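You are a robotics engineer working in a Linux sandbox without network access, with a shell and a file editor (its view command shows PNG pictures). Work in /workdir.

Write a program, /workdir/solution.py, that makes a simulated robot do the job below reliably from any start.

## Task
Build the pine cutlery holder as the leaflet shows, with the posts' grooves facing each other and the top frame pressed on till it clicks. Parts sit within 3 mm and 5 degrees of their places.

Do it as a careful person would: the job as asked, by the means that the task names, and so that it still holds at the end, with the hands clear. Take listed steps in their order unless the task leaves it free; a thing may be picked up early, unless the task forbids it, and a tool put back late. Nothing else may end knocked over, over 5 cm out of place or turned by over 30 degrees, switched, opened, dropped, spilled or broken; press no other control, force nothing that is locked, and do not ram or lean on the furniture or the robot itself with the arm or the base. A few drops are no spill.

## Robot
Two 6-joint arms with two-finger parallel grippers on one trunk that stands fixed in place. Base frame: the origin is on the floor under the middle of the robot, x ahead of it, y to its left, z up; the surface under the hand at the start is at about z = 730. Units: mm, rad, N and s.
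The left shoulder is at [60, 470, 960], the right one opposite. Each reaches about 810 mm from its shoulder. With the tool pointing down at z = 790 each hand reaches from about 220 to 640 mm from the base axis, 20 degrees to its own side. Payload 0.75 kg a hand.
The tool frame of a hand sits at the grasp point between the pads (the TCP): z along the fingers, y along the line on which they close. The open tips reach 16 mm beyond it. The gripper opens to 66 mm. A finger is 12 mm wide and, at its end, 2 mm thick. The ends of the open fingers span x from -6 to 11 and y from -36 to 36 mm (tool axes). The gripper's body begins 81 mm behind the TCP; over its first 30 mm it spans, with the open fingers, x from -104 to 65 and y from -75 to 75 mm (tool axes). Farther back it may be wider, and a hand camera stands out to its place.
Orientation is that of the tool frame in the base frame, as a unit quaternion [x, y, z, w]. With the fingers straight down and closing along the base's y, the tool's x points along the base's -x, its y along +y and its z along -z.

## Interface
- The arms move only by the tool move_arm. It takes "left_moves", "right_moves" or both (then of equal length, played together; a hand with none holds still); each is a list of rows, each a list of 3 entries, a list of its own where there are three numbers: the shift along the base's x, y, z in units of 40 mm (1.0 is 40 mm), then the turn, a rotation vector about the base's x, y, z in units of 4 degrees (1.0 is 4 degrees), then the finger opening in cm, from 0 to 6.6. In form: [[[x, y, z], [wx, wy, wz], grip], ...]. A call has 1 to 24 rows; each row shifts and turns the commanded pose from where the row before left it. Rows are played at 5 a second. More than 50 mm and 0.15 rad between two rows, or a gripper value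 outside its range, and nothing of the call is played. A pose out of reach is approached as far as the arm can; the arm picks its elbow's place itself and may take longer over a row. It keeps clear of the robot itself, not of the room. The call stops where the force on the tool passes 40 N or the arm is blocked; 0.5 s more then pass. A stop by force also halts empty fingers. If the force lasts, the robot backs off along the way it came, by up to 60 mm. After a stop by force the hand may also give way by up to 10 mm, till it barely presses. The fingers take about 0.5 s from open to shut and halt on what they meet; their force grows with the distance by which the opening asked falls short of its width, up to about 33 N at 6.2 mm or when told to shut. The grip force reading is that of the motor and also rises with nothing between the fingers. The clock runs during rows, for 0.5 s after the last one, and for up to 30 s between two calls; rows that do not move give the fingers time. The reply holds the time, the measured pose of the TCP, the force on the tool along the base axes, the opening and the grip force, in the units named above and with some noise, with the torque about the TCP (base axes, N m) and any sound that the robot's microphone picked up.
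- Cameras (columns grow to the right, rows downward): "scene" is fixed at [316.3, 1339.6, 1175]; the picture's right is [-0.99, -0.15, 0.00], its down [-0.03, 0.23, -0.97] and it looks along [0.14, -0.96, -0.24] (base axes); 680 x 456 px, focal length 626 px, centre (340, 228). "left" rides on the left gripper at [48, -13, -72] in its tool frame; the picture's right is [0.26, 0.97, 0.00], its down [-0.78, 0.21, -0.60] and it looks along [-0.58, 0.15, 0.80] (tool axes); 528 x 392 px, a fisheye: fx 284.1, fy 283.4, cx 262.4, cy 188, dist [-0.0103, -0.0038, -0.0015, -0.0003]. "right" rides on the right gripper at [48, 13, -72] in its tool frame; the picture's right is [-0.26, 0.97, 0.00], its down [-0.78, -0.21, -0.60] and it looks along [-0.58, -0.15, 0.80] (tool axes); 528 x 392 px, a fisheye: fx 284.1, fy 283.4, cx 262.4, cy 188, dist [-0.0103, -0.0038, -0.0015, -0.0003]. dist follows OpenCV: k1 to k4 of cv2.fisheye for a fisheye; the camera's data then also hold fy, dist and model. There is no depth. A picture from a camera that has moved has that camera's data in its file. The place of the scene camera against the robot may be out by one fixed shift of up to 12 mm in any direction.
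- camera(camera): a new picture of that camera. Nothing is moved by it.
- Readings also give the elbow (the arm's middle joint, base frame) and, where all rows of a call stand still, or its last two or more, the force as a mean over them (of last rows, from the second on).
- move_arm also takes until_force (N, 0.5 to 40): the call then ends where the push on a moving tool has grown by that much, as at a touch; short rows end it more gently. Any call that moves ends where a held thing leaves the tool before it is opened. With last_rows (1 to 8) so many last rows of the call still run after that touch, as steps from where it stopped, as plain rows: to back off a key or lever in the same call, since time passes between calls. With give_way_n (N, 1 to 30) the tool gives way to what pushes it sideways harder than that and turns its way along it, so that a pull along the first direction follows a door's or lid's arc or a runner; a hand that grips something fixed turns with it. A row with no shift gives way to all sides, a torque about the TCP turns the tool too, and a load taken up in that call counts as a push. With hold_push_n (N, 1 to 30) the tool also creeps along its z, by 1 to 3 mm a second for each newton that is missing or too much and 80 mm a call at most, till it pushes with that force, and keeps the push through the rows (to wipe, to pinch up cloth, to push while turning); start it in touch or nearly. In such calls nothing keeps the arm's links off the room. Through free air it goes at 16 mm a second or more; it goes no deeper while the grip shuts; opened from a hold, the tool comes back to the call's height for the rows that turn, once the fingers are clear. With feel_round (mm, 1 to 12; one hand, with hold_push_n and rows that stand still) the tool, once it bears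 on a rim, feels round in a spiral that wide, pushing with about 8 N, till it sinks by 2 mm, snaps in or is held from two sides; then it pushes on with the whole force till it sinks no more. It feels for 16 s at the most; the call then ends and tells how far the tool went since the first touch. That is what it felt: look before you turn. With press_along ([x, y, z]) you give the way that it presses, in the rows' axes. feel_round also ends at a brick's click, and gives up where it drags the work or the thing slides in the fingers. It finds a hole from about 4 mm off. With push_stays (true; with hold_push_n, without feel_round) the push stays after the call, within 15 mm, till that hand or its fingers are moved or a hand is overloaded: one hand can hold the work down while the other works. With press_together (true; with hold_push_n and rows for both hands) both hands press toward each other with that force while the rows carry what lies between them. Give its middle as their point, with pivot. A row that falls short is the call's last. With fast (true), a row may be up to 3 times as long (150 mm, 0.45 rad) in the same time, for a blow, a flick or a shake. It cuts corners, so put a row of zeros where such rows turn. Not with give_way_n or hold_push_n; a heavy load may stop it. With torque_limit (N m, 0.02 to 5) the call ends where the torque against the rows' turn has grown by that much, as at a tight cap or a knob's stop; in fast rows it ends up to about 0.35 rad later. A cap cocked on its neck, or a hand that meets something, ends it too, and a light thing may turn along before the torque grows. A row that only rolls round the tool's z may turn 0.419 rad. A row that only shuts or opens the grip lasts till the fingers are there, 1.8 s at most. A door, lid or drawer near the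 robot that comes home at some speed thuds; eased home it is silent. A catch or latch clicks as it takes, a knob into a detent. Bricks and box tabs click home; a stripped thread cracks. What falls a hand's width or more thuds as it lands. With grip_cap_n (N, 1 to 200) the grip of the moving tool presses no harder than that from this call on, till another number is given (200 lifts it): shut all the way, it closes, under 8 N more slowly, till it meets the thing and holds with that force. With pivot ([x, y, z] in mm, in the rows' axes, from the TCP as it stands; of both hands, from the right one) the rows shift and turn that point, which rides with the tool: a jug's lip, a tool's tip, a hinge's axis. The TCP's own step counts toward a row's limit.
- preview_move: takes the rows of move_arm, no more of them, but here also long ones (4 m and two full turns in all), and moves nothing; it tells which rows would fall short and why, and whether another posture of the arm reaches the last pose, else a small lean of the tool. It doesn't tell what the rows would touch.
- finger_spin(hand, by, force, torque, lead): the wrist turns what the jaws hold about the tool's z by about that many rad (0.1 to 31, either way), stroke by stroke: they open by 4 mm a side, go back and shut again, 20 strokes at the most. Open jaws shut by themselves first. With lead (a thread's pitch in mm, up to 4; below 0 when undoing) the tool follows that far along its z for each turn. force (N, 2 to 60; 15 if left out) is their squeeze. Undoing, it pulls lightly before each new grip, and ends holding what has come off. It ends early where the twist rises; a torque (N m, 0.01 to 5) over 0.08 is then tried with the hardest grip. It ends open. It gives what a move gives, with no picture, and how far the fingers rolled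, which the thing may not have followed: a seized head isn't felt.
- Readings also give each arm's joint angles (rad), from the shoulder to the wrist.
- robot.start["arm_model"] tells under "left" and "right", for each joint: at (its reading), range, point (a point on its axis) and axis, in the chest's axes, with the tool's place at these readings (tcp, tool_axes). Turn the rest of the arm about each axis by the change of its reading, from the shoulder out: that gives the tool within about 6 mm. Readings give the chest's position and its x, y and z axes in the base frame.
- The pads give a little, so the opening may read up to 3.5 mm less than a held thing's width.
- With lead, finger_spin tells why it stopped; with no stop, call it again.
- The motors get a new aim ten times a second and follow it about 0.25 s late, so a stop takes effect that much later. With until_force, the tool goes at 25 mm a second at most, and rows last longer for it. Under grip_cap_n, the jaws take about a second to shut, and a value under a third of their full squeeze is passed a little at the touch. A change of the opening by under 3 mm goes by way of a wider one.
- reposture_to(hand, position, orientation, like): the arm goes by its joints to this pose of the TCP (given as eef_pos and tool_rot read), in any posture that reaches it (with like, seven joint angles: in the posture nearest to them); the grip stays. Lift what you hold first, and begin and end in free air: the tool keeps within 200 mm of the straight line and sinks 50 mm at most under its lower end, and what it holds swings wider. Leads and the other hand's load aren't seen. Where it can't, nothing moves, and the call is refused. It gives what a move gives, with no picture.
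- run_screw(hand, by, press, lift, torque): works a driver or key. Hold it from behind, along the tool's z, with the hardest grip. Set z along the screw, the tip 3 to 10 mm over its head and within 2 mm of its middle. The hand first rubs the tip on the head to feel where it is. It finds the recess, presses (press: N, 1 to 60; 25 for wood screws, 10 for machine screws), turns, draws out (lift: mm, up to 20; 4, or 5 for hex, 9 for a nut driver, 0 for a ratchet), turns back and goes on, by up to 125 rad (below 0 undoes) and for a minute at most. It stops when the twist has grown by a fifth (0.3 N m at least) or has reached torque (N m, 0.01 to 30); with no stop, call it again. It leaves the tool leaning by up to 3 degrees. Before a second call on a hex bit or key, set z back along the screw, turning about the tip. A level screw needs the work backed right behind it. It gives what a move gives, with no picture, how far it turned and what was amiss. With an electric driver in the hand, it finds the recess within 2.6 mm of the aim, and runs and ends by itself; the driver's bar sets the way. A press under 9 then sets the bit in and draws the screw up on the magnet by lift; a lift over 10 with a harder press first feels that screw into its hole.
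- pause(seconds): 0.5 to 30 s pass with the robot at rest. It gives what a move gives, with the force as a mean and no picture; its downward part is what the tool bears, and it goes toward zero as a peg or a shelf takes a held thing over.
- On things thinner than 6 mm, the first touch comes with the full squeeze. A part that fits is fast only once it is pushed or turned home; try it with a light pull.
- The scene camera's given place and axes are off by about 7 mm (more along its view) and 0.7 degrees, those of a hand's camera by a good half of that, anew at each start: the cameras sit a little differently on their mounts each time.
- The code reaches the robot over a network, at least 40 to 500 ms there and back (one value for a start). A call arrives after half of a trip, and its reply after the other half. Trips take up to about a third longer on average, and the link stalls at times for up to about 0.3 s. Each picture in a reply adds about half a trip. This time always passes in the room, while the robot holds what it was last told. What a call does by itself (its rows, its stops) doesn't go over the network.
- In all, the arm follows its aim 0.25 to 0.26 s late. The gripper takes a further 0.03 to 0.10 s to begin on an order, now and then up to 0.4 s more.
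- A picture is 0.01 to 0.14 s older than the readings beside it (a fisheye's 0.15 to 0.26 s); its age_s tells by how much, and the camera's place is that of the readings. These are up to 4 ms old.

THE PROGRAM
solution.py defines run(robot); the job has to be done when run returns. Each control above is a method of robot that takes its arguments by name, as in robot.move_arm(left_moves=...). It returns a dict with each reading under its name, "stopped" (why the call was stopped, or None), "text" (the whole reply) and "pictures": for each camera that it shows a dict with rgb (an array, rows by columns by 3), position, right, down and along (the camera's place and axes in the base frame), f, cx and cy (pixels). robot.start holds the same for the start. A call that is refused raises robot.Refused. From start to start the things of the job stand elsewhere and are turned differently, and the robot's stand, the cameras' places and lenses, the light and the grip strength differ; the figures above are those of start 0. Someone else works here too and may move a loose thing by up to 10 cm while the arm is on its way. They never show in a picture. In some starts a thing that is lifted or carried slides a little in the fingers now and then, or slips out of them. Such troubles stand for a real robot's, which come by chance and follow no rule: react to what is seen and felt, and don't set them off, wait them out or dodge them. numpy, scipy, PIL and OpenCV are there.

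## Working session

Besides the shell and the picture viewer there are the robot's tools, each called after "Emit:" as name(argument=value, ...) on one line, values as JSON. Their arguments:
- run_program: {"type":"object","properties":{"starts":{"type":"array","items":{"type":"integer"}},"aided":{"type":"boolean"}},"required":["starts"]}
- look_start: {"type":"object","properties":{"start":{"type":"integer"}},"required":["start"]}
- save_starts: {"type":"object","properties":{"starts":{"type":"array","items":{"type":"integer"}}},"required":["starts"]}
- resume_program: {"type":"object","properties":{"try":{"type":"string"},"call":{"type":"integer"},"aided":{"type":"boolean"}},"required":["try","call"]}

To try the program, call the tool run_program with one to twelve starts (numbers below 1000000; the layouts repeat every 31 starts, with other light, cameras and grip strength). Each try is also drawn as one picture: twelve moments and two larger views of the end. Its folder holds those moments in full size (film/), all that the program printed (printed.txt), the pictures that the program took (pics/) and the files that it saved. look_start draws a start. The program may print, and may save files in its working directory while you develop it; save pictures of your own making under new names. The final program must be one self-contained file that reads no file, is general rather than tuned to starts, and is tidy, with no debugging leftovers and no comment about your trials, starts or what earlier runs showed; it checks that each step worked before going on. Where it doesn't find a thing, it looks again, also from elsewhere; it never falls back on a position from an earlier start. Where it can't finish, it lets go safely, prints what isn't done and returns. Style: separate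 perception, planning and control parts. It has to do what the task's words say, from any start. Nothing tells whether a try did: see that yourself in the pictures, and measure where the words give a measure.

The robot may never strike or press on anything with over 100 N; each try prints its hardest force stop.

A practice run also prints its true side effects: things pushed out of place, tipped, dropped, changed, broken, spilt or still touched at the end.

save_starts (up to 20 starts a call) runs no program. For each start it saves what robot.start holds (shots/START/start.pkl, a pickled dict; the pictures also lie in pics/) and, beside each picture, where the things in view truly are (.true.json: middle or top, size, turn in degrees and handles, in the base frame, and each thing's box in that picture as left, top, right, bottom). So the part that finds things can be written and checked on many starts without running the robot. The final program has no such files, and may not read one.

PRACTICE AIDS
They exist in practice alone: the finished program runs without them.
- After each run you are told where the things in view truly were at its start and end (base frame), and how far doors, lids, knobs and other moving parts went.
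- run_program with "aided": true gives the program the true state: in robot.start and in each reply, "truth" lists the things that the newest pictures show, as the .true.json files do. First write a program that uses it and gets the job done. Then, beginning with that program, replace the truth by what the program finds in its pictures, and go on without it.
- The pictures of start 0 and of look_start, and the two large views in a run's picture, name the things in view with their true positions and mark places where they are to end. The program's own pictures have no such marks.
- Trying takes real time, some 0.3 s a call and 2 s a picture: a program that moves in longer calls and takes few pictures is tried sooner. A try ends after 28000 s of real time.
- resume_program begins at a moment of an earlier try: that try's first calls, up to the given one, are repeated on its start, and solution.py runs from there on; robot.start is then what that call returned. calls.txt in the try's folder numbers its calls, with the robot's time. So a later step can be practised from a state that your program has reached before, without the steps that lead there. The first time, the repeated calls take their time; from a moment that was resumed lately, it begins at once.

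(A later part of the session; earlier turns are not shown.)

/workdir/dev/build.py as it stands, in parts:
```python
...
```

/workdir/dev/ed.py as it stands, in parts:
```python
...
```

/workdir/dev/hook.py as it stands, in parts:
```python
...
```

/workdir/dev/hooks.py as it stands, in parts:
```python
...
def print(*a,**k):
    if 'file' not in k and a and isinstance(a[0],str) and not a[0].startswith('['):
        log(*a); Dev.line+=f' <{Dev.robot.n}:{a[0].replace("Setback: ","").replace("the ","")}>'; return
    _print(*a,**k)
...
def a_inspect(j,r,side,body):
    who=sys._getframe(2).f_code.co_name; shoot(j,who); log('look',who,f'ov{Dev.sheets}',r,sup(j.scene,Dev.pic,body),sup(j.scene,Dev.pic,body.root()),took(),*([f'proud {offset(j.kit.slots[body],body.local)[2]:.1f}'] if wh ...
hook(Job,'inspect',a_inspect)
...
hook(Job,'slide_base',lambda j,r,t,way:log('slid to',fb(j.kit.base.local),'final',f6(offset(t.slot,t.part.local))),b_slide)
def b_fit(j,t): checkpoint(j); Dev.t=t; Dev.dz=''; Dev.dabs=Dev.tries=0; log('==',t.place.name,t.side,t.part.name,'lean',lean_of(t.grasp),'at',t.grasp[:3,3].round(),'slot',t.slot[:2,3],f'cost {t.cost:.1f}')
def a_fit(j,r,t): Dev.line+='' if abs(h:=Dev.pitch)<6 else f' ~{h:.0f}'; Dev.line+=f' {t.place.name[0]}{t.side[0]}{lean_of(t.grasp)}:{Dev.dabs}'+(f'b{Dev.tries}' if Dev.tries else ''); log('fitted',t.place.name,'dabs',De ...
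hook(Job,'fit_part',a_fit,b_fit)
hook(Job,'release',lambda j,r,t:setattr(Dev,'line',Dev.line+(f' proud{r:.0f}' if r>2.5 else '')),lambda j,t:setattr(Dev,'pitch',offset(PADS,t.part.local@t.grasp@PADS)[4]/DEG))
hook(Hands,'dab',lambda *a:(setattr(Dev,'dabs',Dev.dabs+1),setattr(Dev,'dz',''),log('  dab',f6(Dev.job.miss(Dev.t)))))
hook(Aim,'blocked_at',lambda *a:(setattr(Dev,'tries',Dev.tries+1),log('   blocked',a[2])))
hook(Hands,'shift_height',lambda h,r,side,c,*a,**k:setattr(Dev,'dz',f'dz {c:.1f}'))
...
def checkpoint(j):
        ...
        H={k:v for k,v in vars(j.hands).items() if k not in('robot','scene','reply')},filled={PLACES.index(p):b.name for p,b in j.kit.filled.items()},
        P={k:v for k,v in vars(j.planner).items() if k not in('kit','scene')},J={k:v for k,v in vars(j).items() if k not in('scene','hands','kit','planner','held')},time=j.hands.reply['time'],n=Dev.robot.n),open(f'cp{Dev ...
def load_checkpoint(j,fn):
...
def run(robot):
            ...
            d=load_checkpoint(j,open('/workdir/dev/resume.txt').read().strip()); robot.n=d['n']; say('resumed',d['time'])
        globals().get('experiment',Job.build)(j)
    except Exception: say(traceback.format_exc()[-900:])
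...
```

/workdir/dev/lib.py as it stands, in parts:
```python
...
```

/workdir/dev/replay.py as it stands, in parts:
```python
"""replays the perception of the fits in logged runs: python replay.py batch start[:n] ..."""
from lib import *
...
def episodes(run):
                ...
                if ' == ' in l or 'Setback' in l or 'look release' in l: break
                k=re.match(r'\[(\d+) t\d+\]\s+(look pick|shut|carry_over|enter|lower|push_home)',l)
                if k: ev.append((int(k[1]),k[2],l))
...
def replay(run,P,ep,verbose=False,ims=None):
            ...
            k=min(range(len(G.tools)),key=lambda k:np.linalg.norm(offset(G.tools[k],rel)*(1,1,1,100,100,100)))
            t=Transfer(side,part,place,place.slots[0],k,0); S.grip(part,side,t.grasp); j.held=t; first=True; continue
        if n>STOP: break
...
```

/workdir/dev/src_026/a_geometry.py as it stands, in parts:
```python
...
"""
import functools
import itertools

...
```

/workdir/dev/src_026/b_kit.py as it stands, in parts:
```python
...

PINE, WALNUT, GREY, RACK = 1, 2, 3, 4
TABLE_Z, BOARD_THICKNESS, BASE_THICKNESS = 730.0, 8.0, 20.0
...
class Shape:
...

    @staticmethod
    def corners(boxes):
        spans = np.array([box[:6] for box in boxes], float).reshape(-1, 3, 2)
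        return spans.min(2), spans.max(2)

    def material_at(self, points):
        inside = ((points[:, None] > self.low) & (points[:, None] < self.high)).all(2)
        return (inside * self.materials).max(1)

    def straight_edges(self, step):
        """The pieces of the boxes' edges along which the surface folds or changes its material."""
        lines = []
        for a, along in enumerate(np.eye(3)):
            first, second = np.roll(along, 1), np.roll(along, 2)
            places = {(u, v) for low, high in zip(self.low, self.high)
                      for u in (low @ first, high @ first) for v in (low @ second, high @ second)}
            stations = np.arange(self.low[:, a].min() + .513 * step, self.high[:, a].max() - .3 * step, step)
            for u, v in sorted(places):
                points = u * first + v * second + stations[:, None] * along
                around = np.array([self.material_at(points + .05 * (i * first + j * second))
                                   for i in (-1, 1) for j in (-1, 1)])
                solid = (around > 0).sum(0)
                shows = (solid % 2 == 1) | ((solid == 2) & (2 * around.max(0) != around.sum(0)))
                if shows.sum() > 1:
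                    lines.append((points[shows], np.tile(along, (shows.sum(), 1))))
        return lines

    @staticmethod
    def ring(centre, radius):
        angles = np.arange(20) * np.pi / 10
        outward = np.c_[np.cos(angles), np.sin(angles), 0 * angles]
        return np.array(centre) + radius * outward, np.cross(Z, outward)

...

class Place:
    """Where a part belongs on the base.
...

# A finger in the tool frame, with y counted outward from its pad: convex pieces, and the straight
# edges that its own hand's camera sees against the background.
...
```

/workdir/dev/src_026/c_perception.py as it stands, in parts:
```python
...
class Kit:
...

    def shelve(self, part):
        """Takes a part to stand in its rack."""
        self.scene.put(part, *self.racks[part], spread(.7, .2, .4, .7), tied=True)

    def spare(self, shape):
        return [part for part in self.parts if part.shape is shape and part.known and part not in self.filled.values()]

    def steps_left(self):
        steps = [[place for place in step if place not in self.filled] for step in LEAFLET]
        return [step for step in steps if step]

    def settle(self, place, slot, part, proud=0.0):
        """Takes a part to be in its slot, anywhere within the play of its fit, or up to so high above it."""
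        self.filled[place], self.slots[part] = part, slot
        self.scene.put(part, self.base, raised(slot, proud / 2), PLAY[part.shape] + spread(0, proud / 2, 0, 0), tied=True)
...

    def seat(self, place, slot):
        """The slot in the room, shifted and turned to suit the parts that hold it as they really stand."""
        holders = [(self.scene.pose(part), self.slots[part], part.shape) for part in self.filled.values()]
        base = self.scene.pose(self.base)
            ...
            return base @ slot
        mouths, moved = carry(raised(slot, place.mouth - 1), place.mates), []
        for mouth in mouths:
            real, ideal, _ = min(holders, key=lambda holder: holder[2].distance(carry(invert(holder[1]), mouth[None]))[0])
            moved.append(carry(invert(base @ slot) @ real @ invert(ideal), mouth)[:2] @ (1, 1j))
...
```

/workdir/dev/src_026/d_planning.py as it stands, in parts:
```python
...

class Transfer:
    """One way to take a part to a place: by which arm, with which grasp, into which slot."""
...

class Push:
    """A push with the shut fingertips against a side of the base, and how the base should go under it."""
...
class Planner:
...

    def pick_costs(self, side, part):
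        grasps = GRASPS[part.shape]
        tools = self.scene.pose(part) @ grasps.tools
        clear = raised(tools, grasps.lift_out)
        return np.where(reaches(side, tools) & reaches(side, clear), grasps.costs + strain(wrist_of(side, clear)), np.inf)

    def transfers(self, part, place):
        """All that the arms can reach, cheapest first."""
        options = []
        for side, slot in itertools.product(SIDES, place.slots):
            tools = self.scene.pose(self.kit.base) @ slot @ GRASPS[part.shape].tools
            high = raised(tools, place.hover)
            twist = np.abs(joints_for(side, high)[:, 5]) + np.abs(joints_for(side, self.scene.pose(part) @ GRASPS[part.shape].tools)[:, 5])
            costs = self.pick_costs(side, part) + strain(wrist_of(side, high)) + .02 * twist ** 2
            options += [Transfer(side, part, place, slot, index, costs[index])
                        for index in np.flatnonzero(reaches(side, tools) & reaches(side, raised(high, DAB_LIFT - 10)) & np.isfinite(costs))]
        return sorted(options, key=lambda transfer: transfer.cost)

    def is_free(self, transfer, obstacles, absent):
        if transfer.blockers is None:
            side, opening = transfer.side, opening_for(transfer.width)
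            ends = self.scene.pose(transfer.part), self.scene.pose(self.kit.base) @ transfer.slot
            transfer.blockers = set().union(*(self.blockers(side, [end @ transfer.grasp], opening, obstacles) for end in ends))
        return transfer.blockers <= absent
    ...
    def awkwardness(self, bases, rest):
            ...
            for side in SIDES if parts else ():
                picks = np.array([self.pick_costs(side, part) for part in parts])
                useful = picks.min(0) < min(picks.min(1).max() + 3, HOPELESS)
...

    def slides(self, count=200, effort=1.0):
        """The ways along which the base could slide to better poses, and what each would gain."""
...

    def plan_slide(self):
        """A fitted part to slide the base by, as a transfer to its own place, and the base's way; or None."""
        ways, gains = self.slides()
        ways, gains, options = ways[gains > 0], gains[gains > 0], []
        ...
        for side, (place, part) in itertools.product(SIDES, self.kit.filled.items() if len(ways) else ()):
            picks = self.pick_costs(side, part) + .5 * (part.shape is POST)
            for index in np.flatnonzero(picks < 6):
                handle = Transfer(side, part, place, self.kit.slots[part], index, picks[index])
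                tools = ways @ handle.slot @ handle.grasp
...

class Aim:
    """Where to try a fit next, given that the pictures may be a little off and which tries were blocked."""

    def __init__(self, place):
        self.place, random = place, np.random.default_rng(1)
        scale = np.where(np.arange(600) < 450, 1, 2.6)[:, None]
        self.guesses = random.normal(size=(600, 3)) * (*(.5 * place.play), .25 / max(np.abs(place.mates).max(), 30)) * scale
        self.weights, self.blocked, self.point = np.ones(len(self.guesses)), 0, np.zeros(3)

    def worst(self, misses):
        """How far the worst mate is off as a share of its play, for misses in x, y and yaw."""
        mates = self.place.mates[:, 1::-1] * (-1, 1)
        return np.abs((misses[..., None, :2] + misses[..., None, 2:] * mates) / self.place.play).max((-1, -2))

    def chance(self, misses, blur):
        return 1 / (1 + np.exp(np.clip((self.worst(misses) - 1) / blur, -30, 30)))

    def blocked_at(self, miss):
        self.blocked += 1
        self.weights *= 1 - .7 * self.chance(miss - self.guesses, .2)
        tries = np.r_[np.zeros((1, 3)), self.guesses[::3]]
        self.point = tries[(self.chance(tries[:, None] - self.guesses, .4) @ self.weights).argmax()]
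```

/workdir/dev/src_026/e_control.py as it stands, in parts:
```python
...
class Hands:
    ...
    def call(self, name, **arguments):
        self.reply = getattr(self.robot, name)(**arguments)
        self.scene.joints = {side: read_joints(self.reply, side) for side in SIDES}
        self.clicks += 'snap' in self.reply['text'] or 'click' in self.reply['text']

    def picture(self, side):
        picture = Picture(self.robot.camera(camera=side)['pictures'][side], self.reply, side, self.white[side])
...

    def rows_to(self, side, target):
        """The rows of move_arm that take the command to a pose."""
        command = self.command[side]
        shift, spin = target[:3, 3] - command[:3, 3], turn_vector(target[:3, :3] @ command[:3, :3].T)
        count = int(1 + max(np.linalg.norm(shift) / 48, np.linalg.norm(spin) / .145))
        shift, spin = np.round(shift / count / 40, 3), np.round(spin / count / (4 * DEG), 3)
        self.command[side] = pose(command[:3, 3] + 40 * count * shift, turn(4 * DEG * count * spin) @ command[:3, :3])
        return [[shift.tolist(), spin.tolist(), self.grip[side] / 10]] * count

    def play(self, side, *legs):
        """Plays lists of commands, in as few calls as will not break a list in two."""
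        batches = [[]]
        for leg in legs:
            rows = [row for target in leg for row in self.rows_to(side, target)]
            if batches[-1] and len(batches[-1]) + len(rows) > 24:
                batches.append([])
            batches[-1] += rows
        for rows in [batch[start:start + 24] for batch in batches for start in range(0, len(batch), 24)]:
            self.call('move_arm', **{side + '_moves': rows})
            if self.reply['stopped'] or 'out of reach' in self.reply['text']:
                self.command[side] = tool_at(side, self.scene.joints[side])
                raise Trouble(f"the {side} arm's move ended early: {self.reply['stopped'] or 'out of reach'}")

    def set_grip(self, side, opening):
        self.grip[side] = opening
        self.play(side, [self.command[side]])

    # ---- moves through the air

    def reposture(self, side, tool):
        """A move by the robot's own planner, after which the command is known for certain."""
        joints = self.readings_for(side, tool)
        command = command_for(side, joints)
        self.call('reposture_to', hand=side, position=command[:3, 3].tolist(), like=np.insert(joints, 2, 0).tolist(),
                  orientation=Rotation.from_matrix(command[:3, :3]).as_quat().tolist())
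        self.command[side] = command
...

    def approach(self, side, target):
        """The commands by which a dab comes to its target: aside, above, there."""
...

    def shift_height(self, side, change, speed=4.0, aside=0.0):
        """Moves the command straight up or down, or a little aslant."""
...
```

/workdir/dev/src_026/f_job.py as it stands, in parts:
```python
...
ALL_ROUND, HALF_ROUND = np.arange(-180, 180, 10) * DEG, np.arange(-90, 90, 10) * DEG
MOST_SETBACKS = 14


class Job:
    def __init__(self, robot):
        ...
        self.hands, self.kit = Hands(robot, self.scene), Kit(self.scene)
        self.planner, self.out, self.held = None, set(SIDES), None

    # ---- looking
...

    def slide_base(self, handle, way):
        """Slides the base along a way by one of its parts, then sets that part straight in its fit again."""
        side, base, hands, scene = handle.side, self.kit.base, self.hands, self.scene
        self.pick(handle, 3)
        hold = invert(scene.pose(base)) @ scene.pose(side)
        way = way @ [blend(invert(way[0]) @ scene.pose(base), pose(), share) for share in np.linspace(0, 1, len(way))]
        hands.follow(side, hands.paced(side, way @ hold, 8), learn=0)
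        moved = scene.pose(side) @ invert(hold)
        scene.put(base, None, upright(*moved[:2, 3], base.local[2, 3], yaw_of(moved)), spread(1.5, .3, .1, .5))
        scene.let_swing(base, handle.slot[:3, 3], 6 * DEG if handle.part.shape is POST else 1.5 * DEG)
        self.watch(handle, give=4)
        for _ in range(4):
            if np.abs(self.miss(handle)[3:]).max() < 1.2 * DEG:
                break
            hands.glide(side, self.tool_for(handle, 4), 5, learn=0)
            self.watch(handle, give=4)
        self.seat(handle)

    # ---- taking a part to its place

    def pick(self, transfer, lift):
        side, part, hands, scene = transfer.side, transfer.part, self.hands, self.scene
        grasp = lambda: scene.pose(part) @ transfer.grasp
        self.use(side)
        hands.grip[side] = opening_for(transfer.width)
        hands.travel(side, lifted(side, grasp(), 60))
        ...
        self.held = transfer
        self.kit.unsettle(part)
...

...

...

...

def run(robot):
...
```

```bash
cd /workdir/dev; python - <<'EOF'
from ed import *
sub(A,"import functools\n","import collections\nimport functools\n")
sub(B,"PINE, WALNUT, GREY, RACK = 1, 2, 3, 4","PINE, WALNUT, GREY = 1, 2, 3")
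between(B,"class Place:","# A finger in the tool frame",'''Gate = collections.namedtuple('Gate', 'height play')


class Place:
    """Where a part belongs.

    Its slots are the part's right poses there, and its mates the points of the part's foot that enter
    the fit. On their way down they pass gates, each at a height above the slot and with a play along the
    part's x and y. The stops are the heights just above each gate, and one just within the last.
    """

    def __init__(self, name, shape, slots, mates, gates, clicks=False):
        self.name, self.shape, self.slots, self.clicks = name, shape, slots, clicks
        self.mates = np.array([(x, y, 0.0) for x, y in mates])
        self.gates = [Gate(height, np.array(play)) for height, *play in gates]
        self.mouth = self.gates[-1].height
        self.stops = [gate.height + 3.5 for gate in self.gates] + [self.mouth - 3]
        self.hover = self.stops[0]


def slots_at(x, y, z, *yaws):
    return [upright(x, y, z, yaw * DEG) for yaw in yaws]


def ends(half):
    return [(-half, 0), (half, 0)]


CORNERS = ((-1, -1), (1, -1), (1, 1), (-1, 1))
POST_FOOT, POST_HEIGHT, DOWEL = BASE_THICKNESS - TENON, POST_TOP - TENON, DOWEL_TOP - POST_TOP
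ANY = 9.0       # the play along an axis that a gate leaves free
BETWEEN_POSTS = [(POST_HEIGHT + DOWEL, 1.8, ANY), (POST_HEIGHT, ANY, .55)]
# The leaflet's steps, each with the places on the base that it fills.
LEAFLET = [
    [Place('corner post', POST, slots_at(i * HOLE_X, j * HOLE_Y, POST_FOOT, 90 * k), [(0, 0)], [(TENON, .75, .75)])
     for k, (i, j) in enumerate(CORNERS)],
    [Place('wide panel', WIDE_PANEL, slots_at(0, j * HOLE_Y, BASE_THICKNESS, 90 + 90 * j), ends(55.5), BETWEEN_POSTS) for j in (-1, 1)],
    [Place('end panel', NARROW_PANEL, slots_at(i * HOLE_X, 0, BASE_THICKNESS, 90, -90), ends(30.5), BETWEEN_POSTS) for i in (-1, 1)],
    [Place('divider', NARROW_PANEL, slots_at(0, 0, BASE_THICKNESS, 90, -90), ends(31), [(PANEL_HEIGHT, 1.5, ANY), (RIB_TOP, ANY, .55)])],
    [Place('top frame', FRAME, slots_at(0, 0, BASE_THICKNESS + POST_HEIGHT, 0, 180),
           [(i * HOLE_X, j * HOLE_Y) for i, j in CORNERS], [(DOWEL, 1.4, 1.4)], clicks=True)]]
# The places on the boards, for a part that has to be put back.
PACKING = {shape: Place('part to put back', shape, [], mates, [gate]) for shape, mates, gate in (
    (POST, [(0, 0)], (TENON, .75, .75)), (WIDE_PANEL, ends(30), (18, ANY, .55)),
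    (NARROW_PANEL, ends(30.5), (18, .8, .55)), (FRAME, [(0, 0)], (DOWEL, ANY, ANY)))}

''')
between(C,"    def shelve(self, part):","    def spare(self",'''    def shelve(self, part):
        """Takes a part to stand in its rack; the frame to lie below where it was last."""
        if part is self.frame:
            last = self.scene.pose(part)
            self.scene.put(part, None, upright(*last[:2, 3], TABLE_Z + BOARD_THICKNESS, yaw_of(last)), spread(3, 2, 2.5, 2))
        else:
            self.scene.put(part, *self.racks[part], spread(.7, .2, .4, .7), tied=True)

    def origin(self, part):
        """The board that a spare part is on, and its pose there."""
        board = part.parent or self.boards[1]
        return board, invert(self.scene.pose(board)) @ self.scene.pose(part)

''')
between(C,"    def seat(self, place, slot):","        mouths, moved",'''    def seat(self, holder, place, slot):
        """The slot in the room, shifted and turned to suit the parts that hold it as they really stand."""
        holders = [(self.scene.pose(part), self.slots[part], part.shape) for part in self.filled.values()]
        base = self.scene.pose(holder)
        if place.shape is POST or holder is not self.base:
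            return base @ slot
''')
sub(C,"holders = [(self.scene.pose(part), self.slots","neighbours = [(self.scene.pose(part), self.slots")
sub(C,"min(holders, key=lambda holder: holder[2].distance(carry(invert(holder[1]), mouth[None]))[0])","min(neighbours, key=lambda other: other[2].distance(carry(invert(other[1]), mouth[None]))[0])")

# planning
between(D,"class Transfer:","class Push:",'''# A panel that is hard to reach can be tipped in its rack: the turns of the grasp in its frame, and their costs.
TIPPINGS = [(pose(), 0.0)] + [(pose(rotation=about(0, sign * 3 * DEG)) @ pose(70 * Z) @ pose(rotation=about(0, sign * more * DEG)) @ pose(-70 * Z), cost)
                              for more, cost in ((0, 1.5), (3, 4.0)) for sign in (-1, 1)]


class Transfer:
    """One way to take a part to a place: by which arm, with which grasp, into which slot of which holder.

    The tool comes to the part in the pose `pickup`, which is the grasp unless the part is tipped.
    """

    def __init__(self, side, part, holder, place, slot, index, cost, tipping=pose()):
        self.side, self.part, self.holder, self.place, self.slot, self.cost = side, part, holder, place, slot, cost
        self.grasp, self.width = GRASPS[part.shape].tools[index], GRASPS[part.shape].widths[index]
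        self.pickup = tipping @ self.grasp
        self.blockers = self.origin = None

    def turn_back(self):
        """Makes this a transfer to where the part was taken from."""
        self.place, (self.holder, self.slot) = PACKING[self.part.shape], self.origin


''')
between(D,"    def pick_costs(self","    def is_free(",'''    def pick_costs(self, side, part):
        """The cost of taking the part with each of its grasps, and how it is best tipped for that."""
        grasps = GRASPS[part.shape]
        racked = part.shape is not POST and part.parent in self.kit.boards
        tippings, extras = (np.array(column) for column in zip(*TIPPINGS[:None if racked else 1]))
        tools = self.scene.pose(part) @ tippings[:, None] @ grasps.tools
        clear = raised(tools, grasps.lift_out)
        costs = np.where(reaches(side, tools) & reaches(side, clear), extras[:, None] + strain(wrist_of(side, clear)), np.inf)
        return grasps.costs + costs.min(0), tippings[costs.argmin(0)]

    def transfers(self, part, place):
        """All that the arms can reach, cheapest first."""
        options, base = [], self.kit.base
        for side, slot in itertools.product(SIDES, place.slots):
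            tools = self.scene.pose(base) @ slot @ GRASPS[part.shape].tools
            high, (picks, tippings) = raised(tools, place.hover), self.pick_costs(side, part)
            twist = np.abs(joints_for(side, high)[:, 5]) + np.abs(joints_for(side, self.scene.pose(part) @ GRASPS[part.shape].tools)[:, 5])
            costs = picks + strain(wrist_of(side, high)) + .02 * twist ** 2
            options += [Transfer(side, part, base, place, slot, index, costs[index], tippings[index])
                        for index in np.flatnonzero(reaches(side, tools) & reaches(side, raised(high, DAB_LIFT - 10)) & np.isfinite(costs))]
        return sorted(options, key=lambda transfer: transfer.cost)

''')
sub(D,'''            ends = self.scene.pose(transfer.part), self.scene.pose(self.kit.base) @ transfer.slot
            transfer.blockers = set().union(*(self.blockers(side, [end @ transfer.grasp], opening, obstacles) for end in ends))''',
'''            tools = self.scene.pose(transfer.part) @ transfer.pickup, self.scene.pose(transfer.holder) @ transfer.slot @ transfer.grasp
            transfer.blockers = set().union(*(self.blockers(side, [tool], opening, obstacles) for tool in tools))''')
sub(D,"picks = np.array([self.pick_costs(side, part) for part in parts])","picks = np.array([self.pick_costs(side, part)[0] for part in parts])")
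sub(D,"picks = self.pick_costs(side, part) + .5","picks = self.pick_costs(side, part)[0] + .5")
sub(D,"handle = Transfer(side, part, place,","handle = Transfer(side, part, self.kit.base, place,")
sub(D,"def slides(self, count=200, effort=1.0):","def slides(self, effort, count=200):")
sub(D,"def plan_slide(self):","def plan_slide(self, effort):")
sub(D,"ways, gains = self.slides()","ways, gains = self.slides(effort)")
between(D,"class Aim:",None,'''class Aim:
    """Where to try a fit next, given that the pictures may be a little off and which tries were blocked.

    Poses are given as the part's shift and turn from its seat.
    """

    LEVEL = [0, 1, 5]

    def __init__(self, place):
        self.place, self.play = place, np.min([gate.play for gate in place.gates], axis=0)
        scale = np.where(np.arange(600) < 450, 1, 2.6)[:, None] * (*(.5 * self.play), .25 / max(np.abs(place.mates).max(), 30))
        self.guesses = np.random.default_rng(1).normal(size=(600, 3)) * scale
        self.weights, self.point, self.tolerance = np.ones(len(self.guesses)), np.zeros(3), .8

    def at(self, height):
        return np.array([*self.point[:2], height, 0, 0, self.point[2]])

    def worst(self, misses, play):
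        """How far the worst mate is off as a share of the play, for misses in x, y and yaw."""
        mates = self.place.mates[:, 1::-1] * (-1, 1)
        return np.abs((misses[..., None, :2] + misses[..., None, 2:] * mates) / play).max((-1, -2))

    def chance(self, misses, play, blur):
        return 1 / (1 + np.exp(np.clip((self.worst(misses, play) - 1) / blur, -30, 30)))

    def allows(self, gate, miss):
        """Whether the part is lined up well enough to try the gate. Each no makes the next yes easier."""
        good = max(self.worst(miss[self.LEVEL] - self.point, gate.play), np.abs(miss[3:5]).max() / (2 * DEG)) < self.tolerance
        self.tolerance += .1 * (not good)
        return good

    def blocked_at(self, gate, miss, tipped):
        """Learns from a blocked try. A panel that tips between the pads then tells which of its ends caught."""
        errors = miss[self.LEVEL] - self.guesses
        self.weights *= 1 - .7 * self.chance(errors, gate.play, .25)
        if abs(tipped) > DEG and gate.play[1] == ANY:
            self.weights *= np.where(errors[:, 0] * tipped < 0, 1, .2)
        tries = np.r_[np.zeros((1, 3)), self.guesses[::3]]
        self.point = tries[(self.chance(tries[:, None] - self.guesses, self.play, .4) @ self.weights).argmax()]
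        self.tolerance = .8
''')

# control
sub(E,'''        self.reply = getattr(self.robot, name)(**arguments)
''','''        try:
            self.reply = getattr(self.robot, name)(**arguments)
        except self.robot.Refused as refusal:
            raise Trouble(f'{name} was refused ({refusal})') from refusal
''')
between(E,"    def rows_to(self","    # ---- moves through the air",'''    def rows_to(self, side, target):
        """The rows of move_arm that take the command to a pose, rounded as the robot rounds them."""
        command = self.command[side]
        shift, spin = target[:3, 3] - command[:3, 3], turn_vector(target[:3, :3] @ command[:3, :3].T)
        count = int(1 + max(np.linalg.norm(shift) / 48, np.linalg.norm(spin) / .145))
        shift, spin = np.round(shift / count, 1), np.round(spin / count, 4)
        self.command[side] = pose(command[:3, 3] + count * shift, turn(count * spin) @ command[:3, :3])
        return [[(shift / 40).tolist(), (spin / (4 * DEG)).tolist(), self.grip[side] / 10]] * count

    def play(self, side, *legs):
        """Plays lists of commands, in as few calls as will not break a list in two."""
        batches = [[]]
        for leg in legs:
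            rows = [row for target in leg for row in self.rows_to(side, target)]
            if batches[-1] and len(batches[-1]) + len(rows) > 24:
                batches.append([])
            batches[-1] += rows
        try:
            for rows in [batch[start:start + 24] for batch in batches for start in range(0, len(batch), 24)]:
                self.call('move_arm', **{side + '_moves': rows})
                if self.reply['stopped'] or 'out of reach' in self.reply['text']:
                    raise Trouble(f"the {side} arm's move ended early: {self.reply['stopped'] or 'out of reach'}")
        except Trouble:
            self.command[side] = tool_at(side, self.scene.joints[side])
            raise

    def set_grip(self, side, opening):
        """Opens or shuts the fingers; once more from where the arm stands if it is too strained for that."""
        self.grip[side] = opening
        try:
            self.play(side, [self.command[side]])
        except Trouble:
            self.play(side, [self.command[side]])

''')
between(E,"    def approach(self","    def shift_height(",'''    @staticmethod
    def approach(side, target, lift=DAB_LIFT):
        """The commands by which a dab comes to its target from so far above: swinging in, then straight down."""
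        run_up = about_z(bearing(side, target[:3, 3])) @ (-12, -9, 0)
        falls = np.linspace(0, lift, int(1 + lift / 2.1))
        return [pose(target[:3, 3] + (lift - fall) * Z + swing * run_up, about_z(1.2 * DEG * swing) @ target[:3, :3])
                for fall, swing in zip(falls, np.maximum(0, 1 - falls / SLACK) ** 1.5)]

    def dab_command(self, side, tool):
        """The command with which a dab should end at this pose."""
        joints, lead = self.readings_for(side, tool), np.zeros(6)
        for step in np.diff(joints_for(side, np.array(2 * self.approach(side, tool_at(side, joints)))), axis=0):
            lead = np.clip(lead + step, -FRICTION, FRICTION)
        return command_for(side, joints, lead / FRICTION)

    def dab(self, side, tool, lift):
        """Goes up, swings out and in again, and comes slowly down to a pose.

        Friction then acts alike each time, so that the miss of one dab corrects the next.
        """
        way = self.approach(side, self.dab_command(side, tool), lift)
        up = raised(self.command[side], way[0][2, 3] - self.command[side][2, 3])
        self.play(side, [up, up] + way)

    def creep(self, side, tool):
        """Goes on down from a dab, slowly."""
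        start, target = self.command[side], self.dab_command(side, tool)
        shares = np.linspace(0, 1, int(2 + np.linalg.norm(offset(start, target)[:3]) / 1.7))[1:]
        self.play(side, [blend(start, target, share) for share in shares])

''')

# job
sub(F,"        self.planner, self.out, self.held = None, set(SIDES), None\n",
"""        self.planner, self.out = None, set(SIDES)
        self.held = None        # the transfer whose part is in the fingers
        self.inside = None      # the transfer whose part is well within its fit, but not known to be home
""")
between(F,"    def slide_base(self","    # ---- taking a part",'''    def slide_base(self, handle, way):
        """Slides the base along a way by one of its parts, then sets that part straight in its fit again."""
        side, base, hands, scene = handle.side, self.kit.base, self.hands, self.scene
        self.inside = handle
        self.pick(handle, 3)
        for way in way, way[[-1, -1, -1]]:
            hold = invert(scene.pose(base)) @ scene.pose(side)
            bent = way @ [blend(invert(way[0]) @ scene.pose(base), pose(), share) for share in np.linspace(0, 1, len(way))]
            try:
                hands.follow(side, hands.paced(side, bent @ hold, 8), learn=0)
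            finally:
                moved = scene.pose(side) @ invert(hold)
                scene.put(base, None, upright(*moved[:2, 3], base.local[2, 3], yaw_of(moved)), spread(1.5, .3, .1, .5))
                scene.let_swing(base, handle.slot[:3, 3], 6 * DEG if handle.part.shape is POST else 1.5 * DEG)
            self.watch(handle, give=4)
            if np.abs(offset(way[-1], scene.pose(base)) / (4, 4, 4, 1, 1, 4 * DEG)).max() < 1:
                break
        for _ in range(4):
            if np.abs(self.miss(handle)[3:]).max() < 1.2 * DEG:
                break
            hands.glide(side, self.tool_for(handle, 4), 5, learn=0)
            self.watch(handle, give=4)
        self.seat(handle)

''')
sub(F,"grasp = lambda: scene.pose(part) @ transfer.grasp","grasp = lambda: scene.pose(part) @ transfer.pickup")
sub(F,"""        self.held = transfer
        self.kit.unsettle(part)""","""        self.held, transfer.pickup, transfer.origin = transfer, transfer.grasp, transfer.origin or self.kit.origin(part)
        self.kit.unsettle(part)""")
between(F,"    def miss(self","    def check_hold(",'''    def seat_of(self, transfer):
        return self.kit.seat(transfer.holder, transfer.place, transfer.slot)

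    def miss(self, transfer):
        """The part's shift and turn from its seat."""
        return offset(self.seat_of(transfer), self.scene.pose(transfer.part))

    def height(self, transfer):
        """How high the highest of the part's mates is above its seat."""
        return carry(nudge(self.miss(transfer)), transfer.place.mates)[:, 2].max()

    def tool_for(self, transfer, height, miss=np.zeros(6)):
        """The tool's pose that has the held part so high above its seat, and off it by a shift and a turn."""
        return self.seat_of(transfer) @ raised(nudge(miss), height) @ invert(transfer.part.local)

    def watch(self, transfer, give=1.0):
        """Looks at the held part and the holder, which may have given way since the last look."""
        picture = self.hands.picture(transfer.side)
        shaded = transfer.part.shape is FRAME and self.height(transfer) < 25
        merit = self.scene.track(picture, transfer.holder, (.3 * give,) if shaded else (1.3 * give, 10, 25))
        self.check_hold(transfer, picture)
        if not shaded and merit is not None and merit < .42:
            raise Trouble(f'the {transfer.holder.name} is not where it should be')

''')
sub(F,"above = lambda: lifted(side, self.tool_for(transfer, place.hover), 22)","above = lambda: lifted(side, self.tool_for(transfer, place.hover), 23)")
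sub(F,"self.tool_for(transfer, place.hover + 2), 6)","self.tool_for(transfer, place.hover + 4), 6)")
between(F,"    def corrected(self","def run(robot)",'''    def dab(self, transfer, level, aim, lead, extra):
        """Dabs to one of the place's stops and looks. Returns what the arm missed its aim by."""
        stop = transfer.place.stops[level] + extra
        self.hands.dab(transfer.side, self.tool_for(transfer, stop, aim.at(0) + lead), DAB_LIFT + max(0, transfer.place.hover - stop))
        strayed = self.miss(transfer) - aim.at(stop)
        strayed[2] = self.height(transfer) - stop
        self.watch(transfer)
        return strayed

    def lower(self, transfer, level, aim, lead):
        """Lowers the part gently from one stop to the next. Tells whether it passed the gate between them."""
        gate, stop = transfer.place.gates[level], transfer.place.stops[level + 1]
        tried, grip = self.miss(transfer), transfer.part.local
        for height in stop, stop - 2.5:
            self.hands.creep(transfer.side, self.tool_for(transfer, height, aim.at(0) + lead))
            self.watch(transfer)
            depth = gate.height - self.height(transfer)
            if depth > 2.2:
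                return True
            if depth < .7:
                break
        aim.blocked_at(gate, tried, offset(grip, transfer.part.local)[4])
        return False

    def enter(self, transfer):
        """Lines the part up over each gate of its fit and lowers it through, anew till it is in.

        The lead is what the arm has to aim off by, as its dabs have shown.
        """
        gates, aim, lead, level = transfer.place.gates, Aim(transfer.place), np.zeros(6), 0
        for attempt in range(36):
            strayed = self.dab(transfer, level, aim, lead, 2.5 * (attempt == 0))
            if level and self.height(transfer) > gates[level - 1].height - 1.5:
                level -= 1
                continue
            gains = np.clip(np.maximum(1 / (1.25 + attempt), np.abs(strayed) / (2.8, 2.8, 4, 2 * DEG, 2 * DEG, 1.5 * DEG)), .4, .9)
            lead -= gains * strayed * (np.abs(strayed) > (np.inf if level else 0, 0, 0, .7 * DEG, .7 * DEG, 0))
            while aim.allows(gates[level], self.miss(transfer)) and self.lower(transfer, level, aim, lead):
                level += 1
                if level == len(gates):
                    return
        raise Trouble(f'the {transfer.place.name} did not go in')

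    def push_home(self, transfer):
        """Pushes the part down its fit, keeping it on its line, till it bears on something; the frame till it clicks."""
        side, place, hands = transfer.side, transfer.place, self.hands
        free, pressed, stride = hands.upthrust(side), 0.0, 8
        silent = lambda: place.clicks and not hands.clicks
        while pressed < 11 + 12 * silent() and (pressed < 1.5 or hands.upthrust(side) - free < 6 + 12 * silent()):
            height, (x, y, *_) = self.height(transfer), self.miss(transfer)
            step = min(stride, max(height, 0) + 3.5)
            aside = self.seat_of(transfer)[:3, :3] @ np.clip((-.7 * x, -.7 * y, 0), -1.5, 1.5)
            hands.shift_height(side, -step, aside=aside * (height > 8))
            self.watch(transfer, give=2)
            sank = height - self.height(transfer)
            pressed = pressed + step - sank if sank < .4 * step or height - sank < 1 else 0.0
            free, stride = min(free, hands.upthrust(side)), 4 if pressed else min(stride + 6, 20)
            if not silent() and self.miss(transfer)[2] < max(place.mouth - 12, 5):
                self.inside = transfer
        if not self.inside:
            raise Trouble(f'the {place.name} stuck on its way down')
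        hands.shift_height(side, min(pressed, 8) + SLACK / 2, 8)

    def settle(self, transfer, proud):
        if transfer.holder is self.kit.base:
            self.kit.settle(transfer.place, transfer.slot, transfer.part, proud)
        else:
            self.kit.shelve(transfer.part)

    def let_go(self, transfer):
        self.settle(transfer, max(self.miss(transfer)[2], 0))
        self.held = None
        self.hands.set_grip(transfer.side, opening_for(transfer.width))

    def release(self, transfer):
        """Lets the part go and looks at it."""
        side, scene = transfer.side, self.scene
        self.let_go(transfer)
        self.hands.glide(side, lifted(side, scene.pose(side), 55), 10, learn=0)
        scene.loosen(transfer.holder, spread(1, 0, 0, .7))
        if self.inspect(side, transfer.part) is False:
            raise Trouble(f'the {transfer.place.name} does not stand in its place')

    def is_home(self, transfer):
        """Whether a part that was let go was last seen right down in its fit."""
        proud = self.miss(transfer)[2]
        home = proud < 2.5 or transfer.part.shape is FRAME
        self.settle(transfer, 0 if home else proud)
        return home

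    def seat(self, transfer):
        """Pushes the part home and lets it go; takes it anew if it then stands proud."""
        for _ in range(3):
            if not self.held:
                self.pick(transfer, 0)
            self.push_home(transfer)
            self.release(transfer)
            if self.is_home(transfer):
                self.inside = None
                return
        raise Trouble(f'the {transfer.place.name} does not go right down')

    def fit_part(self, transfer):
        if not self.held:
            self.pick(transfer, GRASPS[transfer.part.shape].lift_out)
        self.carry_over(transfer)
        self.hands.clicks = 0
        self.enter(transfer)
        self.seat(transfer)

    # ---- the whole

    def advance(self):
        """Fits the next part, after moving the base if that makes it much easier."""
        planner = self.planner
        for moves in range(0 if self.held else 8):
            if not self.kit.filled and (push := planner.plan_push()):
                self.push_base(*push)
            elif self.kit.filled and (slide := planner.plan_slide(1 + moves)):
                self.slide_base(*slide)
            else:
                break
        transfer = self.held or planner.plan_transfer()
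        if not transfer:
            planner.shun()
            raise Trouble(f'no arm can fit the {self.kit.steps_left()[0][0].name}')
        self.fit_part(transfer)

    def recover(self):
        """Takes the hands out of the work, looks at everything anew, and finishes a part that is half in."""
        hands, held = self.hands, self.held
        if held and self.inside:
            self.let_go(held)
        elif held and hands.width(held.side) < held.width - 3.8:
            self.held = None
            self.kit.shelve(held.part)
        for side in self.out:
            if not (self.held and self.held.side == side) and hands.grip[side] == 0 and hands.width(side) > 1.5:
                hands.set_grip(side, opening_for(hands.width(side)))
            hands.rise(side)
        self.take_stock()
        if self.inside and not self.is_home(self.inside):
            self.seat(self.inside)
        self.inside = None

    def assemble(self):
        if not self.planner:
            self.survey()
        while self.kit.steps_left():
            self.advance()

    def withdraw(self):
        """Puts back a part that is still in the fingers, and takes the hands away."""
        if self.held:
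            self.held.turn_back()
            self.fit_part(self.held)
        for side in self.out:
            self.hands.travel(side, PARKED[side])

    def persist(self, task, tries):
        """Does a task, taking it up again after each setback. Tells whether it got done."""
        for _ in range(tries):
            try:
                if self.upset and self.planner:
                    self.recover()
                self.upset = False
                task()
                return True
            except Trouble as trouble:
                print(f'Setback: {trouble}.')
                self.upset = True
        return False

    def build(self):
        built = self.persist(self.assemble, 14)
        if not self.persist(self.withdraw, 3):
            print('Not done: taking the hands clear.')
        if built:
            print('The holder is built, and its top frame clicked on.')
        else:
            unfitted = [place.name for step in self.kit.steps_left() for place in step]
            print('Not done:', ', '.join(unfitted + ([self.inside.place.name + ' (not pressed home)'] if self.inside else [])))


''')
sub(F,"MOST_SETBACKS = 14\n","")
sub(F,"self.planner, self.out = None, set(SIDES)","self.planner, self.out, self.upset = None, set(SIDES), False")
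EOF
python build.py && cd .. && python -c "import solution"
```

```text
(no output)
```

```bash
cd /workdir/dev; python - <<'EOF'
from ed import *
sub(F,"self.planner, self.out, self.upset = None, set(SIDES), False","self.planner, self.out = None, set(SIDES)")
sub(F,'''        for way in way, way[[-1, -1, -1]]:
            hold = invert(scene.pose(base)) @ scene.pose(side)
            bent = way @ [blend(invert(way[0]) @ scene.pose(base), pose(), share) for share in np.linspace(0, 1, len(way))]
''','''        for leg in way, way[[-1, -1, -1]]:
            hold = invert(scene.pose(base)) @ scene.pose(side)
            bent = leg @ [blend(invert(leg[0]) @ scene.pose(base), pose(), share) for share in np.linspace(0, 1, len(leg))]
''')
between(F,"    def recover(self):","def run(robot)",'''    def back_off(self):
        """Takes the hands up out of the work. A part that is well within its fit stays there."""
        hands, held = self.hands, self.held
        if held and (self.inside or held.place.clicks and hands.clicks):
            self.let_go(held)
        elif held and hands.width(held.side) < held.width - 3.8:
            self.held = None
            self.kit.shelve(held.part)
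        for side in self.out:
            if not (self.held and self.held.side == side) and hands.grip[side] == 0 and hands.width(side) > 1.5:
                hands.set_grip(side, opening_for(hands.width(side)))
            hands.rise(side)

    def assemble(self):
        """Goes through the leaflet, from its start or from where a setback left the work."""
        if self.planner:
            self.back_off()
            self.take_stock()
            if self.inside and not self.is_home(self.inside):
                self.seat(self.inside)
            self.inside = None
        else:
            self.survey()
        while self.kit.steps_left():
            self.advance()

    def withdraw(self):
        """Puts back a part that is still in the fingers, and takes the hands away."""
        self.back_off()
        if self.held:
            self.held.turn_back()
            self.fit_part(self.held)
        for side in self.out:
            self.hands.travel(side, PARKED[side])

    def build(self):
        built, clear = persist(self.assemble, 14), persist(self.withdraw, 3)
        undone = [f'fitting a {place.name}' for step in self.kit.steps_left() for place in step]
        if not built and not undone:
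            undone.append('checking the finished holder')
        if not clear:
            undone.append('taking the hands clear')
        print(f"Not done: {', '.join(undone)}." if undone else 'The holder is built, and its top frame has clicked on.')


def persist(task, tries):
    """Does a task, taking it up again after each setback. Tells whether it got done."""
    for _ in range(tries):
        try:
            task()
            return True
        except Trouble as trouble:
            print(f'Setback: {trouble}.')
    return False


''')
sub(D,"np.zeros(3), .8\n","np.zeros(3), .7\n")
sub(D,"self.tolerance += .1 * (not good)","self.tolerance += .08 * (not good)")
# hooks
sub(H,"hook(Job,'release',lambda j,r,t:setattr(Dev,'line',Dev.line+(f' proud{r:.0f}' if r>2.5 else '')),lambda","hook(Job,'release',lambda j,r,t:setattr(Dev,'line',Dev.line+(f' proud{j.miss(t)[2]:.0f}' if j.miss(t)[2]>2.5 else '')),lambda")
sub(H,"*([f'proud {offset(j.kit.slots[body],body.local)[2]:.1f}'] if who=='release' else [])","*([f'proud {offset(j.kit.slots[body],body.local)[2]:.1f}'] if who=='release' and body.parent is j.kit.base else [])")
sub(H,"log('   blocked',a[2])))","log('   blocked',a[2].height,f'tipped {a[4]/DEG:.1f}','-> aim',a[0].point*(1,1,1/DEG))))\nhook(Hands,'creep',lambda *a:setattr(Dev,'dz',''))")
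sub(H,"if k not in('scene','hands','kit','planner','held')}","if k not in('scene','hands','kit','planner','held','inside')}")
sub(H,"'slot',t.slot[:2,3],f'cost {t.cost:.1f}')","'slot',t.slot[:2,3],f'cost {t.cost:.1f}',f'tip {offset(t.grasp,t.pickup)[3:]/DEG}'); Dev.line+=' T'*(not np.allclose(t.grasp,t.pickup))")
sub(H,"        globals().get('experiment',Job.build)(j)","""            for nm in('back_off','take_stock'): setattr(j,nm,lambda nm=nm:delattr(j,nm))
        globals().get('experiment',Job.build)(j)""")
sub(H,"a[0].replace(\"Setback: \",\"\")","a[0].replace(\"Setback: \",\"\").replace(\"The holder is built, and its top frame has clicked on.\",\"OK\")")
sub('t21.py',"P.plan_slide()","P.plan_slide(1+n)")
sub('t21.py',"s+=f'{x.place.name[0]}{x.side[0]}{lean_of(x.grasp)} '","s+=f'{x.place.name[0]}{x.side[0]}{lean_of(x.grasp)}'+(f'T{np.linalg.norm(offset(x.grasp,x.pickup)[3:])/DEG:.0f} ' if not np.allclose(x.grasp,x.pickup) else ' ')")
sub('replay.py',"Transfer(side,part,place,","Transfer(side,part,K.base,place,")
sub('replay.py',"carry_over|enter|lower","carry_over|dab(?= +h)|enter|lower")
EOF
python build.py hook.py; cat build.py; (python t21.py 1 13 16 17 19 21 24 > /tmp/a.txt &  python t21.py 1 0 1 2 3 4 5 > /tmp/b.txt; wait); cat /tmp/a.txt /tmp/b.txt
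```

```text
import sys,glob
def source(extra=()):
    return ''.join(open(f).read() for f in sorted(glob.glob('/workdir/dev/src/*.py'))+list(extra))
if __name__=='__main__':
    open('/workdir/solution.py','w').write(source(sys.argv[1:]).rstrip()+'\n')
13 Pr20 cl5 [Sr5c(382,-66,75)] cl5 [Sr0c(377,-64,81)] cl15 [Sr5c(370,-69,-82)] cl0 [Sr0c(367,-64,-87)] wl5 wl25 er-5 er5 dr-5 tr0  worst 2.7 (9s)
16 Pr20 Pr0 cl10 [Sr5c(384,-74,-107)] cl0 cl15 cr20 wl5 wl30T6 er-5 er5 dr-5 tr0  worst 8.4 (7s)
17 Pl30 Pl20 Pl10 Pl10 Pl20 Pl10 Pl30 Pl10 cl10 [Sl10c(429,70,91)] cl0 cl0 cl20 wl0 wl5 er-20 [Sl5w(448,22,-179)] er-10 dr-30 tr25  worst 3.5 (14s)
19 Pl10 Pl10 cl0 cl0 cl20 cl20 wl0 wl5 [Sl0w(469,57,-38)] er30 [Sl0w(455,20,-3)] er-10 dr-30 tr20  worst 3.5 (7s)
21 Pr0 Pr0 Pr30 Pr30 Pr30 Pr40 cl15 [Sr10c(435,-80,-81)] cl10 cl25 [Sr15c(443,-82,104)] cl15 wl30 [Sr0c(453,-65,-9)] wl25 er0 er-10 dr5 tr5  worst 3.0 (9s)
24 Pr40 Pr20 cl25 [Sl40c(422,4,-93)] cl0 cl0 cl20 wl0 wl20 [Sr0w(414,-23,-86)] er0 [Sr0w(448,-47,-13)] er0 dr10 tr5  worst 2.3 (6s)
 0 Pl10 cl5 cl10 cl0 cl0 wl0 wl0 [Sl0w(369,38,90)] er0 [Sl0w(406,15,-175)] er5 dr-15 tr15  worst 1.1 (6s)
 1 Pr10 Pr-10 cl5 cl15 cr15 [Sr0c(364,-90,-95)] cl5 wl10 [Sr0w(396,-63,-5)] wl15 er5 er-5 dr0 tr0  worst 1.6 (7s)
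 2 cl5 [Sl5c(344,-19,-7)] cl5 cl5 cl20 wl0 wl10 er-5 er5 dr0 tr0  worst 1.3 (4s)
 3 cl5 [Sl-5c(289,28,-89)] cl5 cl0 cl0 wl0 wl0 er-5 [Sr0e(306,32,-24)] er5 dr5 tr5  worst 0.3 (7s)
 4 cl0 cl0 cl0 cl0 wl0 wl0 er0 [Sl0e(283,-10,-176)] er0 dr-5 tr0  worst 0.3 (5s)
 5 Pr10 cl10 [Sr0c(387,-100,-81)] cl5 cl10 cr15 wl15 wl20 er0 er-5 dr-5 tr0  worst 2.3 (4s)
```

Emit:
run_program(starts=[171,174])

```text
start 171: the program ran to its end; ended at 1033 s after 543 calls; force stops 0; side effects: none; picture: runs/030_start171/film.png
truly, at the start (base frame, mm): pine base middle [523.0, -130.0, 740.0], turned 171.0 degrees; corner post middle [452.0, 257.0, 793.0], turned -16.0 degrees; corner post middle [434.0, 194.0, 793.0], turned -106.0 degrees; corner post middle [416.0, 131.0, 793.0], turned 164.0 degrees; corner post middle [397.0, 67.0, 793.0], turned -16.0 degrees; wide panel middle [504.0, 138.0, 782.0], turned 74.0 degrees; wide panel middle [585.0, 115.0, 782.0], turned 74.0 degrees; narrow panel middle [372.0, -318.0, 782.0], turned -94.0 degrees; narrow panel middle [456.0, -324.0, 782.0], turned -94.0 degrees; narrow panel middle [541.0, -329.0, 782.0], turned -94.0 degrees; top frame middle [470.0, -507.0, 752.0], turned 40.0 degrees; panel board middle [452.0, -399.0, 743.0], turned -94.0 degrees; cup middle [714.0, -267.0, 767.0], turned -86.0 degrees; saucer middle [713.0, -250.0, 741.0], turned -90.0 degrees; silver sachet middle [687.0, -102.0, 733.0]; post board middle [506.0, 138.0, 743.0], turned -106.0 degrees
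truly, at the end (base frame, mm): pine base middle [351.0, -90.0, 740.0], turned -92.0 degrees; corner post middle [316.0, -26.0, 791.0], turned -93.0 degrees; corner post middle [390.0, -29.0, 791.0], turned 177.0 degrees; corner post middle [385.0, -153.0, 791.0], turned 88.0 degrees; corner post middle [311.0, -150.0, 791.0], turned -2.0 degrees; wide panel middle [316.0, -89.0, 794.0], turned -92.0 degrees; wide panel middle [385.0, -92.0, 794.0], turned 88.0 degrees; narrow panel middle [353.0, -28.0, 794.0], turned 178.0 degrees; narrow panel middle [348.0, -152.0, 794.0], turned 178.0 degrees; narrow panel middle [350.0, -90.0, 794.0], turned 178.0 degrees; top frame middle [351.0, -90.0, 852.0], turned 88.0 degrees; panel board middle [452.0, -399.0, 743.0], turned -94.0 degrees
truly, parts that move: kettle lid turns from 0 (shut) to 82 (open) degrees: -0 at the start, -0 to -0 on the way, -0 at the end
[543 t1032]  Pr20 Pr0 cl15:4 [Sr0c] cl0:1 cl10:4 cr20:10b3 wl10:3 T ~8 wl30:32b11 er0:2 er-5:1 dr-5:3 !snap tr0:2 <543:OK> | cpu 101s

start 174: the program ran to its end; ended at 967 s after 524 calls; force stops 0; side effects: none; picture: runs/030_start174/film.png
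truly, at the start (base frame, mm): pine base middle [497.0, 90.0, 740.0], turned 8.0 degrees; corner post middle [441.0, 468.0, 793.0], turned -4.0 degrees; corner post middle [436.0, 402.0, 793.0], turned -94.0 degrees; corner post middle [431.0, 336.0, 793.0], turned 176.0 degrees; corner post middle [426.0, 270.0, 793.0], turned -4.0 degrees; wide panel middle [516.0, 362.0, 782.0], turned 86.0 degrees; wide panel middle [600.0, 355.0, 782.0], turned 86.0 degrees; narrow panel middle [420.0, -115.0, 782.0], turned -90.0 degrees; narrow panel middle [505.0, -115.0, 782.0], turned -90.0 degrees; narrow panel middle [590.0, -115.0, 782.0], turned -90.0 degrees; top frame middle [444.0, -247.0, 752.0], turned 6.0 degrees; post board middle [518.0, 362.0, 743.0], turned -94.0 degrees; panel board middle [505.0, -190.0, 743.0], turned -90.0 degrees
truly, at the end (base frame, mm): pine base middle [460.0, 28.0, 740.0], turned -1.0 degrees; corner post middle [398.0, -8.0, 791.0], turned -1.0 degrees; corner post middle [523.0, 63.0, 791.0], turned 179.0 degrees; corner post middle [399.0, 66.0, 791.0], turned -92.0 degrees; corner post middle [522.0, -11.0, 791.0], turned 89.0 degrees; wide panel middle [461.0, 62.0, 794.0], turned 179.0 degrees; wide panel middle [459.0, -7.0, 794.0], turned -1.0 degrees; narrow panel middle [399.0, 30.0, 794.0], turned 89.0 degrees; narrow panel middle [523.0, 27.0, 794.0], turned -91.0 degrees; narrow panel middle [460.0, 28.0, 794.0], turned -91.0 degrees; top frame middle [460.0, 28.0, 852.0], turned -1.0 degrees; post board middle [518.0, 362.0, 743.0], turned -95.0 degrees
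truly, parts that move: kettle lid turns from 0 (shut) to 82 (open) degrees: -0 at the start, -0 to -0 on the way, -0 at the end; kettle switch turns from 0 (shut) to 14 (open) degrees: 0 at the start, 0 to 0 on the way, 0 at the end
[524 t967]  Pl10 Pl10 cl0:1 cl0:2 cl20:4 cl15:2 wl0:3 wl0:4 [Sl0w] er-10:7 [Sl0w] er-15:4b1 [Sl0e] dr30:3 <475:top frame is not where it was.> !snap tr25:2 <524:OK> | cpu 107s
```

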